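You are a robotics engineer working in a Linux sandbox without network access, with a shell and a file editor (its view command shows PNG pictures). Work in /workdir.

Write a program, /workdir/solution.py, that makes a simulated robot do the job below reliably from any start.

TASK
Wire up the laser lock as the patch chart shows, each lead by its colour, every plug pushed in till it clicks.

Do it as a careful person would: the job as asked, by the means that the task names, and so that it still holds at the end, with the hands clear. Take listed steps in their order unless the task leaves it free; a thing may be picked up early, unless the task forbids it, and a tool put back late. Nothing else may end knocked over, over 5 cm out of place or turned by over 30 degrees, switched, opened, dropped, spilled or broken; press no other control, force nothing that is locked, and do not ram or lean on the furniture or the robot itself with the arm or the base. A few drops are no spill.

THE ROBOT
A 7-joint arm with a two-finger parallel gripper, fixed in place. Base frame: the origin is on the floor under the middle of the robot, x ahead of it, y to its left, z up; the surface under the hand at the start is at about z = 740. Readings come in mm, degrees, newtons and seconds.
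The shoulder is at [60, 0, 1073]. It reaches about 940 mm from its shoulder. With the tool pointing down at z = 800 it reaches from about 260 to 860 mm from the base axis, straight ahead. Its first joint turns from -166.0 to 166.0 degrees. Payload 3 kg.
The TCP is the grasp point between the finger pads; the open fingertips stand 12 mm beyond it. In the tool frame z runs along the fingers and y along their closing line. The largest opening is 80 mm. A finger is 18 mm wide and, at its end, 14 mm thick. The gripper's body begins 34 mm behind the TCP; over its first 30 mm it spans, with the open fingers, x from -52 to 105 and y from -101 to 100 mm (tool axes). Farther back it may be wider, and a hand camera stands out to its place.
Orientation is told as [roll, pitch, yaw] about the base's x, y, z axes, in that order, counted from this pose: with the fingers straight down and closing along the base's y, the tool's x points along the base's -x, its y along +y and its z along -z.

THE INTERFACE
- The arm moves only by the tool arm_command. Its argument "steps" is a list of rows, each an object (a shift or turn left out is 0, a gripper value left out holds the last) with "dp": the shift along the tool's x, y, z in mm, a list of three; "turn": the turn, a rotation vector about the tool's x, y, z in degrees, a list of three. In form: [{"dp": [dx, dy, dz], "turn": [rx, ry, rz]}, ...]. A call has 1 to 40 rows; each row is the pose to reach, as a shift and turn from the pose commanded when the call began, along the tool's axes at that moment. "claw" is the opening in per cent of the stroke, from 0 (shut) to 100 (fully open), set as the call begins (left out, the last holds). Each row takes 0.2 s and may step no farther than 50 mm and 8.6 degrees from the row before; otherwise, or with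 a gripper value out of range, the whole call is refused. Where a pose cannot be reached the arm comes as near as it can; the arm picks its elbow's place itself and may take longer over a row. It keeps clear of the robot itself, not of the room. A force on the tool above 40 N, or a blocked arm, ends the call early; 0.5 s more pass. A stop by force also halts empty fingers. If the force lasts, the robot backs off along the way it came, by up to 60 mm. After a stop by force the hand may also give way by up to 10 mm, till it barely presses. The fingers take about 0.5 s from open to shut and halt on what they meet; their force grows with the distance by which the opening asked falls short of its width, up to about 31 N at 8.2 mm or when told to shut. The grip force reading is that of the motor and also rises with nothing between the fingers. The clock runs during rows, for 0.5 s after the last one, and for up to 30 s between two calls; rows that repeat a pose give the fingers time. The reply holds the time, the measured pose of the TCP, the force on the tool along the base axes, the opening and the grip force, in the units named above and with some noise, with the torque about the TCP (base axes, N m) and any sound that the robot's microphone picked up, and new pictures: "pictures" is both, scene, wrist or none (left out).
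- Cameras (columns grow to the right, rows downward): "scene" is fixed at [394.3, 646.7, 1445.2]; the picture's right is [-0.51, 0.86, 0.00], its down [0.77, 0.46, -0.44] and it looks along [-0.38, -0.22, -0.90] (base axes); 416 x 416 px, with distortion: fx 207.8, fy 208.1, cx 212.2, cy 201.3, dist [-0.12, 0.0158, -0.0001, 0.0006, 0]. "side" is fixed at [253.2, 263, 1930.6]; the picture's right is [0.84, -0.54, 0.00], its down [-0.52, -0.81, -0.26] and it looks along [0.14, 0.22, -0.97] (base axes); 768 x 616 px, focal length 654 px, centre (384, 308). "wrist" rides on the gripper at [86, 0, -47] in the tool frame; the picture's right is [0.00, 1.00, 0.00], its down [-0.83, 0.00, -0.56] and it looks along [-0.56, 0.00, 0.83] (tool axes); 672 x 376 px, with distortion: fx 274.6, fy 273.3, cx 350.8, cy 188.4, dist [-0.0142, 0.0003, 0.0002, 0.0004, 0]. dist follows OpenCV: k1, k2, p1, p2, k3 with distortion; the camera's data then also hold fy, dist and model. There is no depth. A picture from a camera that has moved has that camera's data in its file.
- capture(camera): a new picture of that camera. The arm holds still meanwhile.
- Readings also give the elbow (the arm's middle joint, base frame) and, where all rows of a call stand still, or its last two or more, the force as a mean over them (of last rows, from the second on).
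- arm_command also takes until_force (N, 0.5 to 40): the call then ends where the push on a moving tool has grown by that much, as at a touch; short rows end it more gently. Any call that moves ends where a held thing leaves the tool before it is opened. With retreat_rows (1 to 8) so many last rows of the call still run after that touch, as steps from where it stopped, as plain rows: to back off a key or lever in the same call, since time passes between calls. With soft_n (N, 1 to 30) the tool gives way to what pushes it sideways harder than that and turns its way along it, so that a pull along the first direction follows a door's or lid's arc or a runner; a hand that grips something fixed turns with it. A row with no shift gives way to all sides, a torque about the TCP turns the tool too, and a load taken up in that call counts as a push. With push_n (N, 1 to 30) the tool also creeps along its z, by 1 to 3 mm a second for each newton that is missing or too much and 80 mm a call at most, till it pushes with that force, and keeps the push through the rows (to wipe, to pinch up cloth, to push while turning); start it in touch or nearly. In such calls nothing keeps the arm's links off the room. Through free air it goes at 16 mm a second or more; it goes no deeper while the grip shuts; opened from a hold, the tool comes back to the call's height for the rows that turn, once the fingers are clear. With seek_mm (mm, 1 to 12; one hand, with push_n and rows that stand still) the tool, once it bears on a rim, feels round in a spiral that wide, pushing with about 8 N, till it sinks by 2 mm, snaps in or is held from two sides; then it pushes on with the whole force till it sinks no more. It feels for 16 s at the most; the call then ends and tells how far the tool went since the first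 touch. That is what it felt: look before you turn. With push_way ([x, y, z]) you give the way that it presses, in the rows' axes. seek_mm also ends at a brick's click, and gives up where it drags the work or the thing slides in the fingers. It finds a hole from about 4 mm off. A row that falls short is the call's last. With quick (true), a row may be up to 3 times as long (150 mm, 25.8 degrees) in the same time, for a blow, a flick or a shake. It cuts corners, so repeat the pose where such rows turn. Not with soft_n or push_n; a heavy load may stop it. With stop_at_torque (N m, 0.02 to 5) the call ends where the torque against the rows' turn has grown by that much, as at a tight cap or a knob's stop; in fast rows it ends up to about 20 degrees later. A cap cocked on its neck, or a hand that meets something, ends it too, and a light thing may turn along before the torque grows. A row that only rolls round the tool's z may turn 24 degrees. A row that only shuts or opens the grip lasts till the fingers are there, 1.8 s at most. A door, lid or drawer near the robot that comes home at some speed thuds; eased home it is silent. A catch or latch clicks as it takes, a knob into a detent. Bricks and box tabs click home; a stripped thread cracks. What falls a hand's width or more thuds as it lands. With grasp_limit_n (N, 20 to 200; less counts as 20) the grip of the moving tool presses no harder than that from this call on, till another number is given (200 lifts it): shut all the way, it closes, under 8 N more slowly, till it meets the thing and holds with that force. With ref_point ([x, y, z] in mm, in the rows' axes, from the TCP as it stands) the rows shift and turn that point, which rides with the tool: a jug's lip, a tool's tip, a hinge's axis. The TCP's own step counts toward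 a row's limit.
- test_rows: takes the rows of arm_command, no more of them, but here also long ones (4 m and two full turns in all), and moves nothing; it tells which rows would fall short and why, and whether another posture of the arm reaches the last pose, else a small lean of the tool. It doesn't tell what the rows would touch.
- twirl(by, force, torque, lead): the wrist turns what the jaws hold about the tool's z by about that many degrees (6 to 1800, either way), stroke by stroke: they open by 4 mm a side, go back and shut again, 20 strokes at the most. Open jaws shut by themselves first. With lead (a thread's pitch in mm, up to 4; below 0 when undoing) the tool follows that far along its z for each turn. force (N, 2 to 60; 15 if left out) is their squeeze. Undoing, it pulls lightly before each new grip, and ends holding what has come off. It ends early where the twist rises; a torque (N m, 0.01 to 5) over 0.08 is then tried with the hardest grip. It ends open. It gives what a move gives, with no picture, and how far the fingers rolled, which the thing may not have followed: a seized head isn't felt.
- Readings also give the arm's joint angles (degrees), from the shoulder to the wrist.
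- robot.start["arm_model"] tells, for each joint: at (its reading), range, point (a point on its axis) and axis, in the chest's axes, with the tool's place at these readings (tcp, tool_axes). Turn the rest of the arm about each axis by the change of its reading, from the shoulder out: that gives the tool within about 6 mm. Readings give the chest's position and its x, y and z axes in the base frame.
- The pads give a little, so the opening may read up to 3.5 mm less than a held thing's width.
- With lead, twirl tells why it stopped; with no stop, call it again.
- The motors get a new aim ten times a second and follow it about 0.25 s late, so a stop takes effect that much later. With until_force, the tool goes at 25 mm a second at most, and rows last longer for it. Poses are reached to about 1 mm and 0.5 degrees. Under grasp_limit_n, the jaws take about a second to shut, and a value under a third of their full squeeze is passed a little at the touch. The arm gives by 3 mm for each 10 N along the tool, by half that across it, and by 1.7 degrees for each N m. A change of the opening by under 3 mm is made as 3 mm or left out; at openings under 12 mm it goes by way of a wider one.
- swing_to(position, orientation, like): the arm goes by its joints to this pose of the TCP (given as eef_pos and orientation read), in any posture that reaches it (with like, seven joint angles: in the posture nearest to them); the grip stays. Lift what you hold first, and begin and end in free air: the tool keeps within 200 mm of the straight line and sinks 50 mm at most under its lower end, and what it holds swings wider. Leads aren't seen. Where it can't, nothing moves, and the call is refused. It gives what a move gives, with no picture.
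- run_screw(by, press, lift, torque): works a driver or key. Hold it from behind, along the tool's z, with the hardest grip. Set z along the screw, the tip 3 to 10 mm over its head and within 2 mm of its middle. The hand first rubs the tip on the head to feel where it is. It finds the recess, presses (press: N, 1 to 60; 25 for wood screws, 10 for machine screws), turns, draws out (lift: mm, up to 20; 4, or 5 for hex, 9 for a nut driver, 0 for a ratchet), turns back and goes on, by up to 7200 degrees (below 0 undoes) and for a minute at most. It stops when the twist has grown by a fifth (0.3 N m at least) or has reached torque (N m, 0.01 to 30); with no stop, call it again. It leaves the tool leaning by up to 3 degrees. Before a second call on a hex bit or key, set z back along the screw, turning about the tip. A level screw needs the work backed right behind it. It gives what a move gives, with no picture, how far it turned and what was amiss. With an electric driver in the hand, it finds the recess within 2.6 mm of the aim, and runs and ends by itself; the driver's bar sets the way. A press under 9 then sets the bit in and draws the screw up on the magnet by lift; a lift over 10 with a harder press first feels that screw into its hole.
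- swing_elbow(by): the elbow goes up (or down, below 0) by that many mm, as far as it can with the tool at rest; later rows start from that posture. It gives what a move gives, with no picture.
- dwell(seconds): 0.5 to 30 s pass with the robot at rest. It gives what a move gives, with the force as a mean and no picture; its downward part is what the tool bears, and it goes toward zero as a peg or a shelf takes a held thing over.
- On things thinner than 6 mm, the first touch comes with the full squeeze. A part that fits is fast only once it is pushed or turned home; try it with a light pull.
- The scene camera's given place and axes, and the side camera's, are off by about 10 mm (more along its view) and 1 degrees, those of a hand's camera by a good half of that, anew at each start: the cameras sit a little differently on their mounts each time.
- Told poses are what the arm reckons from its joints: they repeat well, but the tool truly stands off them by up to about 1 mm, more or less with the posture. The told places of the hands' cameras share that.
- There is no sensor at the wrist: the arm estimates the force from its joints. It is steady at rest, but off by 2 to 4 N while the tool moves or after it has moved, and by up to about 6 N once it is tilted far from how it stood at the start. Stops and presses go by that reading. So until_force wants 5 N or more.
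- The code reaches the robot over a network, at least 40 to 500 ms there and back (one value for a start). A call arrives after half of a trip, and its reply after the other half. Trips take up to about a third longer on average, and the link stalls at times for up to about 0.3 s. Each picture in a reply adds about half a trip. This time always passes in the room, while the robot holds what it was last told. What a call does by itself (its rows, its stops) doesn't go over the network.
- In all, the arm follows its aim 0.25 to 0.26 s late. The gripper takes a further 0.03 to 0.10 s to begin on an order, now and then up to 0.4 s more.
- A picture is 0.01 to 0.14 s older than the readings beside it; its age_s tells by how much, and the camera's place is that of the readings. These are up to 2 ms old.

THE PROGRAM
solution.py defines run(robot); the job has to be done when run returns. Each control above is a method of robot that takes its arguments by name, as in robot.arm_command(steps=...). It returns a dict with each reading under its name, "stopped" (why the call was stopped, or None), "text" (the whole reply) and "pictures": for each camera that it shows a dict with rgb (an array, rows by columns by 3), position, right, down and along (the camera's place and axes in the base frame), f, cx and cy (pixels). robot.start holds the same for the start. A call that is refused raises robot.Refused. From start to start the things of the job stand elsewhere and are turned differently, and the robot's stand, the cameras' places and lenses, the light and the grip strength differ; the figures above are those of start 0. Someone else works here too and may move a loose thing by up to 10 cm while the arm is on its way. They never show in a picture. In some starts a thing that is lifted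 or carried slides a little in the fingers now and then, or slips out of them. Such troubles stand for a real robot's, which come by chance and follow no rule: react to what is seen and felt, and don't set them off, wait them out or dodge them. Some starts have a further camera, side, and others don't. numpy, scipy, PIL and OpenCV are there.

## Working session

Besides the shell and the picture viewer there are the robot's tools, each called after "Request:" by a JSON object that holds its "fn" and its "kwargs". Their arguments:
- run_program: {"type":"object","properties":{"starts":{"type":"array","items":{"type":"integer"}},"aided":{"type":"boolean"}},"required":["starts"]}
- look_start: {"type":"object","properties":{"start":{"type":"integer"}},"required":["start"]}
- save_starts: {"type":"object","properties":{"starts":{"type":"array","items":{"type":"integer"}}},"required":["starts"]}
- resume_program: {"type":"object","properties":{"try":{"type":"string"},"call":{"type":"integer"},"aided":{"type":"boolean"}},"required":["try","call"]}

Start 0 reads:
time_s: 0.0
eef_pos: [14.9, 522.1, 1107.3]
orientation: [0.0, 0.0, 0.0]
contact_force: [0.0, 0.0, 0.0]
wrist_torque: [0.0, 0.0, 0.0]
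width: 80.1
finger_force: 0.0
joint angles: [58.1, -6.8, 35.5, 119.6, 4.3, 66.1, 91.6]
elbow: [35.1, 50.1, 1395.1]
chest position: [-0.0, 0.0, 1073.1]
chest axes: [[1.0, 0.0, 0.0], [0.0, 1.0, 0.0], [0.0, 0.0, 1.0]]
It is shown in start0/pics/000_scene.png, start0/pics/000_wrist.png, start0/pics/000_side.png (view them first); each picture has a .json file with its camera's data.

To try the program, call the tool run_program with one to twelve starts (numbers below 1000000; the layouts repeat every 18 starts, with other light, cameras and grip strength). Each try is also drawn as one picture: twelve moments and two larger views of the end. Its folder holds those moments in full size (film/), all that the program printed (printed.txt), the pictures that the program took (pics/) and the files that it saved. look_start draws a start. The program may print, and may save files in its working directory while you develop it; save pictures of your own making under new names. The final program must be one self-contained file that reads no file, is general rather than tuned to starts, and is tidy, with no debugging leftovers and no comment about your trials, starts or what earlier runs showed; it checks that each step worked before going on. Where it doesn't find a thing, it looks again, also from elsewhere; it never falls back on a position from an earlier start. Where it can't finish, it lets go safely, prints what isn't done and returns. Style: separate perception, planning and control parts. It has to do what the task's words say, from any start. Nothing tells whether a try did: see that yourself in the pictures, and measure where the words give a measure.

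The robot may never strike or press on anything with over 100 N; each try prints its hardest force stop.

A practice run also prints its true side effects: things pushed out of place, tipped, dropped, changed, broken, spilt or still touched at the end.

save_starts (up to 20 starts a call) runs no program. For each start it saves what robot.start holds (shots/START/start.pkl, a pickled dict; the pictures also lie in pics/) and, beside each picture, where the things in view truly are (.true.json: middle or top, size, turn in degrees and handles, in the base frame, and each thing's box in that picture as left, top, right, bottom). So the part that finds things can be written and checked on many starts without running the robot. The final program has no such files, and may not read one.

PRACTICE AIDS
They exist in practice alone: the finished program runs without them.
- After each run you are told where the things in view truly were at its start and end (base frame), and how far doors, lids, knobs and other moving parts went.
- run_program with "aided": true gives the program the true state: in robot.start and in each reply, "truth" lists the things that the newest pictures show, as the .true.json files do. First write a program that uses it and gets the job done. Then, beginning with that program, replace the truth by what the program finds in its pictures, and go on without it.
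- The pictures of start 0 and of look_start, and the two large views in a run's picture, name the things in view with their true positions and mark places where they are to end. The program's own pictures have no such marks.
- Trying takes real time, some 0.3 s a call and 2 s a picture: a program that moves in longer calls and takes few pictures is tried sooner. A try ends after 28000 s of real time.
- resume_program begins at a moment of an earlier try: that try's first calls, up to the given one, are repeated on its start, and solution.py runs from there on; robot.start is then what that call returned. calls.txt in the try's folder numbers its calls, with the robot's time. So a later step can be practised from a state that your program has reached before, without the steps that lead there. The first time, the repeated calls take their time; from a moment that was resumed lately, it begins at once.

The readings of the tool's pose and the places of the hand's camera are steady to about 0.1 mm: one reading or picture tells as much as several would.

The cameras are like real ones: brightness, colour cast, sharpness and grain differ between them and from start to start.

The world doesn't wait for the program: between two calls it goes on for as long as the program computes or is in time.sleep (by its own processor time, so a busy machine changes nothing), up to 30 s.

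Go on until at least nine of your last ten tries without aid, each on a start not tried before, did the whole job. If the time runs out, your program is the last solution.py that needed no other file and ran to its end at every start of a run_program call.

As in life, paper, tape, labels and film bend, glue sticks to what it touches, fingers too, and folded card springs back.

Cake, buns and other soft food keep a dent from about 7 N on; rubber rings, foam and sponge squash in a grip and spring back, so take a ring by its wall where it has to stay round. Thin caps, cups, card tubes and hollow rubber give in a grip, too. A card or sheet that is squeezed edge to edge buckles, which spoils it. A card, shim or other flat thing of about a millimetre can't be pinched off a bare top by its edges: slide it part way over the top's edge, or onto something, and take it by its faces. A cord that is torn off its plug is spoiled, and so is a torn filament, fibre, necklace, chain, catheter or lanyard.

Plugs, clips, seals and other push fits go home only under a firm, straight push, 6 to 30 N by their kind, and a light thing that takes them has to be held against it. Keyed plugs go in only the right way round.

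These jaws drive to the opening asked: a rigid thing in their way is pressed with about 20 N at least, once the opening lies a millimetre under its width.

```bash
cd /workdir; ls -laR . | head -50; nproc; free -g; python3 -c "import cv2, numpy, scipy; print(cv2.__version__, numpy.__version__, scipy.__version__)"; cat start0/pics/*.json
```

```text
.:
total 16
drwxr-xr-x  4 agent agent 4096 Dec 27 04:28 .
drwxr-xr-x 22 root  root  4096 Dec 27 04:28 ..
drwxr-xr-x  2 agent agent 4096 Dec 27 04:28 pics
drwxr-xr-x  3 agent agent 4096 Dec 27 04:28 start0

./pics:
total 8
drwxr-xr-x 2 agent agent 4096 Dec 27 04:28 .
drwxr-xr-x 4 agent agent 4096 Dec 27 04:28 ..

./start0:
total 12
drwxr-xr-x 3 agent agent 4096 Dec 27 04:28 .
drwxr-xr-x 4 agent agent 4096 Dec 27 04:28 ..
drwxr-xr-x 2 agent agent 4096 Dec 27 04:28 pics

./start0/pics:
total 1328
drwxr-xr-x 2 agent agent   4096 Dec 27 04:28 .
drwxr-xr-x 3 agent agent   4096 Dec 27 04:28 ..
-rw-r--r-- 1 agent agent    270 Jan  1  1970 000_scene.json
-rw-r--r-- 1 agent agent 277383 Jan  1  1970 000_scene.png
-rw-r--r-- 1 agent agent    195 Jan  1  1970 000_side.json
-rw-r--r-- 1 agent agent 657236 Jan  1  1970 000_side.png
-rw-r--r-- 1 agent agent    272 Jan  1  1970 000_wrist.json
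-rw-r--r-- 1 agent agent 398714 Jan  1  1970 000_wrist.png
2
               total        used        free      shared  buff/cache   available
Mem:               3           0           3           0           0           3
Swap:              0           0           0
4.12.0 2.3.5 1.16.1
{"position": [394.3, 646.7, 1445.2], "right": [-0.5128, 0.8585, 0.0], "down": [0.7723, 0.4613, -0.4368], "along": [-0.375, -0.224, -0.8996], "f": 207.8, "cx": 212.2, "cy": 201.3, "fy": 208.1, "dist": [-0.12, 0.0158, -0.0001, 0.0006, 0], "model": "radial", "age_s": 0.04}{"position": [253.2, 263.0, 1930.6], "right": [0.843, -0.5379, 0.0], "down": [-0.5192, -0.8137, -0.2614], "along": [0.1406, 0.2204, -0.9652], "f": 654.2, "cx": 384.0, "cy": 308.0, "age_s": 0.021}{"position": [-70.9, 522.0, 1153.8], "right": [-0.0007, 1.0, -0.0004], "down": [0.8266, 0.0008, 0.5629], "along": [0.5629, 0.0001, -0.8266], "f": 274.6, "cx": 350.8, "cy": 188.4, "fy": 273.3, "dist": [-0.0142, 0.0003, 0.0002, 0.0004, 0], "model": "radial", "age_s": 0.033}
```

View /workdir/start0/pics/000_scene.png

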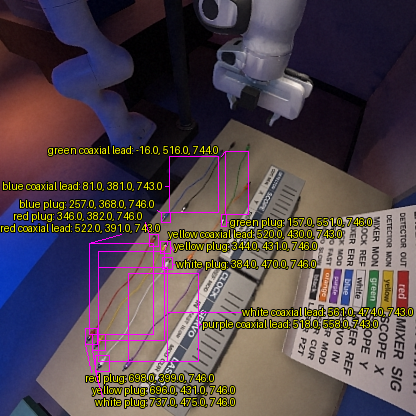

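View /workdir/start0/pics/000_wrist.png

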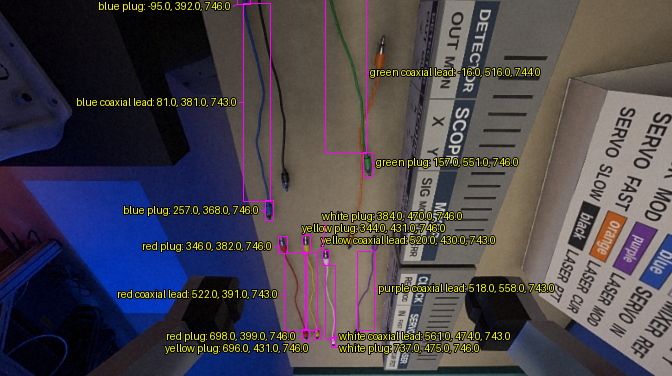

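View /workdir/start0/pics/000_side.png

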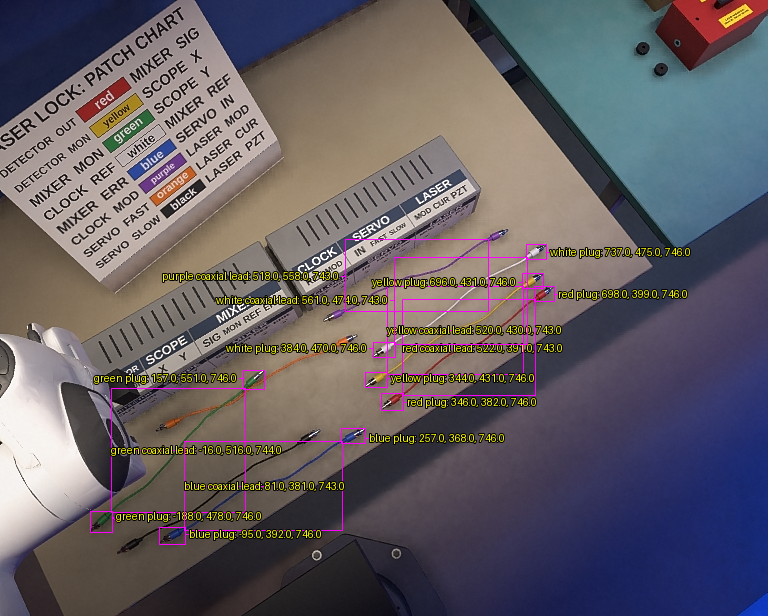

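Request:
{"fn": "save_starts", "kwargs": {"starts": [0,1,2,3,4,5,6,7,8,9,10,11,12,13,14,15,16,17]}}

```text
shots/0: start.pkl, pics/000_scene.true.json, pics/000_wrist.true.json, pics/000_side.true.json
shots/1: start.pkl, pics/000_scene.true.json, pics/000_wrist.true.json, pics/000_side.true.json
shots/2: start.pkl, pics/000_scene.true.json, pics/000_wrist.true.json, pics/000_side.true.json
shots/3: start.pkl, pics/000_scene.true.json, pics/000_wrist.true.json, pics/000_side.true.json
shots/4: start.pkl, pics/000_scene.true.json, pics/000_wrist.true.json, pics/000_side.true.json
shots/5: start.pkl, pics/000_scene.true.json, pics/000_wrist.true.json, pics/000_side.true.json
shots/6: start.pkl, pics/000_scene.true.json, pics/000_wrist.true.json, pics/000_side.true.json
shots/7: start.pkl, pics/000_scene.true.json, pics/000_wrist.true.json, pics/000_side.true.json
shots/8: start.pkl, pics/000_scene.true.json, pics/000_wrist.true.json, pics/000_side.true.json
shots/9: start.pkl, pics/000_scene.true.json, pics/000_wrist.true.json, pics/000_side.true.json
shots/10: start.pkl, pics/000_scene.true.json, pics/000_wrist.true.json, pics/000_side.true.json
shots/11: start.pkl, pics/000_scene.true.json, pics/000_wrist.true.json, pics/000_side.true.json
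shots/12: start.pkl, pics/000_scene.true.json, pics/000_wrist.true.json, pics/000_side.true.json
shots/13: start.pkl, pics/000_scene.true.json, pics/000_wrist.true.json, pics/000_side.true.json
shots/14: start.pkl, pics/000_scene.true.json, pics/000_wrist.true.json, pics/000_side.true.json
shots/15: start.pkl, pics/000_scene.true.json, pics/000_wrist.true.json, pics/000_side.true.json
shots/16: start.pkl, pics/000_scene.true.json, pics/000_wrist.true.json, pics/000_side.true.json
shots/17: start.pkl, pics/000_scene.true.json, pics/000_wrist.true.json, pics/000_side.true.json
```

```bash
cd /workdir; ls shots/0 shots/0/pics; cat shots/0/pics/000_side.true.json; echo; cat shots/0/pics/000_wrist.true.json; python3 -c "
import pickle
s=pickle.load(open('shots/0/start.pkl','rb'))
for k,v in s.items():
    if k!='pictures': print(k, v)
for k,v in s['pictures'].items():
    print(k,{a:(b if a!='rgb' else b.shape) for a,b in v.items()})
"
```

```text
shots/0:
pics
start.pkl

shots/0/pics:
000_scene.json
000_scene.png
000_scene.true.json
000_side.json
000_side.png
000_side.true.json
000_wrist.json
000_wrist.png
000_wrist.true.json
{"time_s": 0.0, "things": [{"name": "red coaxial lead", "centre": [522.0, 391.0, 743.0], "corners": [[367.0, 383.0, 746.0], [677.0, 398.0, 746.0], [677.0, 398.0, 746.0], [367.0, 383.0, 746.0]], "top_z": 746.0, "box": [402, 299, 535, 395]}, {"name": "red plug", "centre": [346.0, 382.0, 746.0], "size": [13.0, 13.0, 46.0], "yaw": -86.0, "tilt": 90, "foot_top_z": [739.0, 754.0], "box": [381, 393, 403, 410]}, {"name": "red plug", "centre": [698.0, 399.0, 746.0], "size": [13.0, 13.0, 46.0], "yaw": 92.0, "tilt": 90, "foot_top_z": [739.0, 754.0], "box": [534, 286, 554, 301]}, {"name": "yellow coaxial lead", "centre": [520.0, 430.0, 743.0], "corners": [[365.0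, 431.0, 746.0], [675.0, 431.0, 746.0], [675.0, 431.0, 746.0], [365.0, 431.0, 746.0]], "top_z": 746.0, "box": [387, 286, 523, 374]}, {"name": "yellow plug", "centre": [344.0, 431.0, 746.0], "size": [13.0, 13.0, 46.0], "yaw": 90.0, "tilt": 90, "foot_top_z": [739.0, 754.0], "box": [365, 372, 387, 387]}, {"name": "yellow plug", "centre": [696.0, 431.0, 746.0], "size": [13.0, 13.0, 46.0], "yaw": -89.0, "tilt": 90, "foot_top_z": [739.0, 754.0], "box": [522, 273, 543, 288]}, {"name": "green coaxial lead", "centre": [-16.0, 516.0, 744.0], "corners": [[-167.0, 483.0, 746.0], [136.0, 547.0, 747.0], [136.0, 547.0, 747.0], [-167.0, 483.0, 746.0]], "top_z": 747.0, "box": [111, 388, 245, 512]}, {"name": "green plug", "centre": [-188.0, 478.0, 746.0], "size": [13.0, 13.0, 46.0], "yaw": -78.0, "tilt": 90, "foot_top_z": [739.0, 754.0], "box": [90, 511, 112, 532]}, {"name": "green plug", "centre": [157.0, 551.0, 746.0], "size": [13.0, 13.0, 46.0], "yaw": 103.0, "tilt": 90, "foot_top_z": [739.0, 754.0], "box": [243, 370, 264, 389]}, {"name": "white coaxial lead", "centre": [561.0, 474.0, 743.0], "corners": [[406.0, 471.0, 746.0], [716.0, 475.0, 746.0], [716.0, 475.0, 746.0], [406.0, 471.0, 746.0]], "top_z": 746.0, "box": [394, 257, 527, 344]}, {"name": "white plug", "centre": [384.0, 470.0, 746.0], "size": [13.0, 13.0, 46.0], "yaw": -89.0, "tilt": 90, "foot_top_z": [739.0, 754.0], "box": [373, 342, 395, 357]}, {"name": "white plug", "centre": [737.0, 475.0, 746.0], "size": [13.0, 13.0, 46.0], "yaw": 90.0, "tilt": 90, "foot_top_z": [739.0, 754.0], "box": [526, 244, 546, 259]}, {"name": "blue coaxial lead", "centre": [81.0, 381.0, 743.0], "corners": [[235.0, 369.0, 746.0], [235.0, 369.0, 746.0], [-74.0, 390.0, 746.0], [-74.0, 390.0, 746.0]], "top_z": 746.0, "box": [184, 441, 342, 530]}, {"name":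 "blue plug", "centre": [-95.0, 392.0, 746.0], "size": [13.0, 13.0, 46.0], "yaw": -93.0, "tilt": 90, "foot_top_z": [739.0, 754.0], "box": [159, 527, 185, 544]}, {"name": "blue plug", "centre": [257.0, 368.0, 746.0], "size": [13.0, 13.0, 46.0], "yaw": 85.0, "tilt": 90, "foot_top_z": [739.0, 754.0], "box": [341, 428, 365, 443]}, {"name": "purple coaxial lead", "centre": [518.0, 558.0, 743.0], "corners": [[672.0, 544.0, 746.0], [672.0, 544.0, 746.0], [364.0, 573.0, 746.0], [364.0, 573.0, 746.0]], "top_z": 746.0, "box": [345, 239, 488, 311]}]}
{"time_s": 0.0, "things": [{"name": "red coaxial lead", "centre": [522.0, 391.0, 743.0], "corners": [[367.0, 383.0, 746.0], [677.0, 398.0, 746.0], [677.0, 398.0, 746.0], [367.0, 383.0, 746.0]], "top_z": 746.0, "box": [284, 253, 305, 330]}, {"name": "red plug", "centre": [346.0, 382.0, 746.0], "size": [13.0, 13.0, 46.0], "yaw": -86.0, "tilt": 90, "foot_top_z": [739.0, 754.0], "box": [278, 236, 287, 253]}, {"name": "red plug", "centre": [698.0, 399.0, 746.0], "size": [13.0, 13.0, 46.0], "yaw": 92.0, "tilt": 90, "foot_top_z": [739.0, 754.0], "box": [302, 329, 309, 340]}, {"name": "yellow coaxial lead", "centre": [520.0, 430.0, 743.0], "corners": [[365.0, 431.0, 746.0], [675.0, 431.0, 746.0], [675.0, 431.0, 746.0], [365.0, 431.0, 746.0]], "top_z": 746.0, "box": [306, 252, 317, 330]}, {"name": "yellow plug", "centre": [344.0, 431.0, 746.0], "size": [13.0, 13.0, 46.0], "yaw": 90.0, "tilt": 90, "foot_top_z": [739.0, 754.0], "box": [302, 235, 310, 252]}, {"name": "yellow plug", "centre": [696.0, 431.0, 746.0], "size": [13.0, 13.0, 46.0], "yaw": -89.0, "tilt": 90, "foot_top_z": [739.0, 754.0], "box": [315, 329, 320, 339]}, {"name": "green coaxial lead", "centre": [-16.0, 516.0, 744.0], "corners": [[-167.0, 483.0, 746.0], [136.0, 547.0, 747.0],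 [136.0, 547.0, 747.0], [-167.0, 483.0, 746.0]], "top_z": 747.0, "box": [325, -14, 366, 153]}, {"name": "green plug", "centre": [-188.0, 478.0, 746.0], "size": [13.0, 13.0, 46.0], "yaw": -78.0, "tilt": 90, "foot_top_z": [739.0, 754.0]}, {"name": "green plug", "centre": [157.0, 551.0, 746.0], "size": [13.0, 13.0, 46.0], "yaw": 103.0, "tilt": 90, "foot_top_z": [739.0, 754.0], "box": [363, 152, 372, 176]}, {"name": "white coaxial lead", "centre": [561.0, 474.0, 743.0], "corners": [[406.0, 471.0, 746.0], [716.0, 475.0, 746.0], [716.0, 475.0, 746.0], [406.0, 471.0, 746.0]], "top_z": 746.0, "box": [325, 265, 335, 338]}, {"name": "white plug", "centre": [384.0, 470.0, 746.0], "size": [13.0, 13.0, 46.0], "yaw": -89.0, "tilt": 90, "foot_top_z": [739.0, 754.0], "box": [322, 250, 329, 265]}, {"name": "white plug", "centre": [737.0, 475.0, 746.0], "size": [13.0, 13.0, 46.0], "yaw": 90.0, "tilt": 90, "foot_top_z": [739.0, 754.0], "box": [331, 337, 335, 347]}, {"name": "blue coaxial lead", "centre": [81.0, 381.0, 743.0], "corners": [[235.0, 369.0, 746.0], [235.0, 369.0, 746.0], [-74.0, 390.0, 746.0], [-74.0, 390.0, 746.0]], "top_z": 746.0, "box": [243, 3, 270, 201]}, {"name": "blue plug", "centre": [-95.0, 392.0, 746.0], "size": [13.0, 13.0, 46.0], "yaw": -93.0, "tilt": 90, "foot_top_z": [739.0, 754.0], "box": [237, -13, 250, 4]}, {"name": "blue plug", "centre": [257.0, 368.0, 746.0], "size": [13.0, 13.0, 46.0], "yaw": 85.0, "tilt": 90, "foot_top_z": [739.0, 754.0], "box": [265, 200, 273, 220]}, {"name": "purple coaxial lead", "centre": [518.0, 558.0, 743.0], "corners": [[672.0, 544.0, 746.0], [672.0, 544.0, 746.0], [364.0, 573.0, 746.0], [364.0, 573.0, 746.0]], "top_z": 746.0, "box": [357, 251, 374, 330]}]}stopped None
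text time_s: 0.0
eef_pos: [14.9, 522.1, 1107.3]
orientation: [0.0, 0.0, 0.0]
contact_force: [0.0, 0.0, 0.0]
wrist_torque: [0.0, 0.0, 0.0]
width: 80.1
finger_force: 0.0
joint angles: [58.1, -6.8, 35.5, 119.6, 4.3, 66.1, 91.6]
elbow: [35.1, 50.1, 1395.1]
chest position: [-0.0, 0.0, 1073.1]
chest axes: [[1.0, 0.0, 0.0], [0.0, 1.0, 0.0], [0.0, 0.0, 1.0]]
time_s 0.0
eef_pos [14.9, 522.1, 1107.3]
orientation [0.0, 0.0, 0.0]
contact_force [0.0, 0.0, 0.0]
wrist_torque [0.0, 0.0, 0.0]
width 80.1
finger_force 0.0
joint angles [58.1, -6.8, 35.5, 119.6, 4.3, 66.1, 91.6]
elbow [35.1, 50.1, 1395.1]
chest position [-0.0, 0.0, 1073.1]
chest axes [[1.0, 0.0, 0.0], [0.0, 1.0, 0.0], [0.0, 0.0, 1.0]]
arm_model {'at': [58.07, -6.82, 35.55, 119.56, 4.32, 66.06, 91.64], 'range': [[-164.0, 164.0], [-99.0, 99.0], [-164.0, 164.0], [6.0, 174.0], [-164.0, 164.0], [-33.0, 179.0], [-209.0, 119.0]], 'point': [[60.0, 0.0, 0.0], [60.0, 0.0, 0.0], [40.2, -31.8, 313.8], [34.7, 50.1, 321.7], [17.3, 434.1, 241.1], [17.3, 434.1, 241.1], [14.8, 522.1, 134.1]], 'axis': [[0.0, 0.0, 1.0], [-0.8487, 0.5289, 0.0], [-0.0628, -0.1007, 0.9929], [-0.9958, -0.0596, -0.069], [-0.0266, 0.9136, -0.4058], [-0.9996, -0.0291, -0.0002], [0.0002, 0.0, -1.0]], 'slides': [False, False, False, False, False, False, False], 'tcp': [14.8, 522.1, 34.1], 'tool_axes': [[-1.0, -0.0005, -0.0002], [-0.0005, 1.0, 0.0], [0.0002, 0.0, -1.0]]}
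scene {'position': array([ 394.3,  646.7, 1445.2]), 'right': array([-0.5128,  0.8585,  0.    ]), 'down': array([ 0.7723,  0.4613, -0.4368]), 'along': array([-0.375 , -0.224 , -0.8996]), 'f': 207.8, 'cx': 212.2, 'cy': 201.3, 'fy': 208.1, 'dist': array([-1.20e-01,  1.58e-02, -1.00e-04,  6.00e-04,  0.00e+00]), 'model': 'radial', 'age_s': 0.04, 'rgb': (416, 416, 3)}
wrist {'position': array([ -70.9,  522. , 1153.8]), 'right': array([-7.e-04,  1.e+00, -4.e-04]), 'down': array([8.266e-01, 8.000e-04, 5.629e-01]), 'along': array([ 5.629e-01,  1.000e-04, -8.266e-01]), 'f': 274.6, 'cx': 350.8, 'cy': 188.4, 'fy': 273.3, 'dist': array([-0.0142,  0.0003,  0.0002,  0.0004,  0.    ]), 'model': 'radial', 'age_s': 0.033, 'rgb': (376, 672, 3)}
side {'position': array([ 253.2,  263. , 1930.6]), 'right': array([ 0.843 , -0.5379,  0.    ]), 'down': array([-0.5192, -0.8137, -0.2614]), 'along': array([ 0.1406,  0.2204, -0.9652]), 'f': 654.2, 'cx': 384.0, 'cy': 308.0, 'age_s': 0.021, 'rgb': (616, 768, 3)}
```

View /workdir/shots/0/pics/000_side.png

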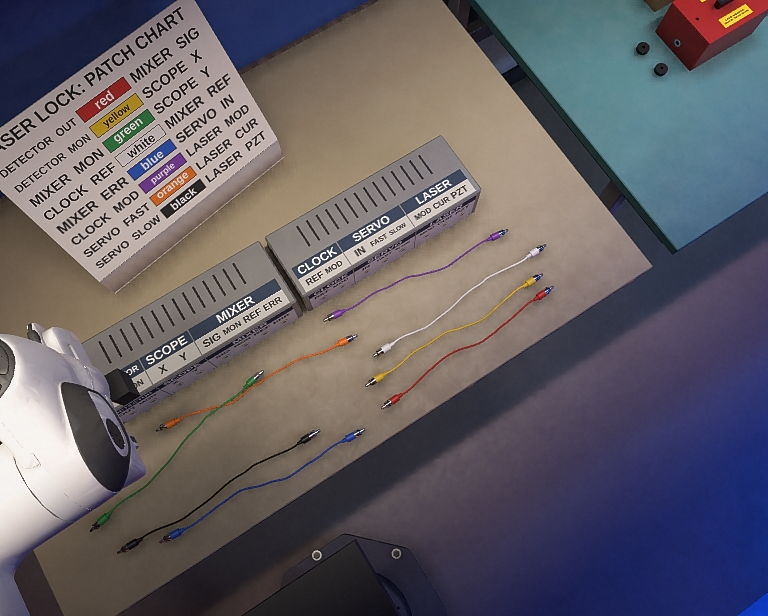

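```bash
cd /workdir; mkdir -p v; python3 -c "
import cv2, numpy as np
for g in range(3):
    ims=[cv2.imread(f'shots/{i}/pics/000_side.png') for i in range(g*6,g*6+6)]
    print([im.shape for im in ims])
    ims=[cv2.resize(im,(768,616)) for im in ims]
    for i,im in enumerate(ims): cv2.putText(im,str(g*6+i),(10,40),0,1.2,(0,255,255),2)
    cv2.imwrite(f'v/side{g}.png',np.vstack([np.hstack(ims[:3]),np.hstack(ims[3:])]))
"; ls shots/*/pics/*side.png | wc -l
```

```text
[(616, 768, 3), (616, 768, 3), (616, 768, 3), (616, 768, 3), (616, 768, 3), (616, 768, 3)]
[(616, 768, 3), (616, 768, 3), (616, 768, 3), (616, 768, 3), (616, 768, 3), (616, 768, 3)]
[(616, 768, 3), (616, 768, 3), (616, 768, 3), (616, 768, 3), (616, 768, 3), (616, 768, 3)]
18
```

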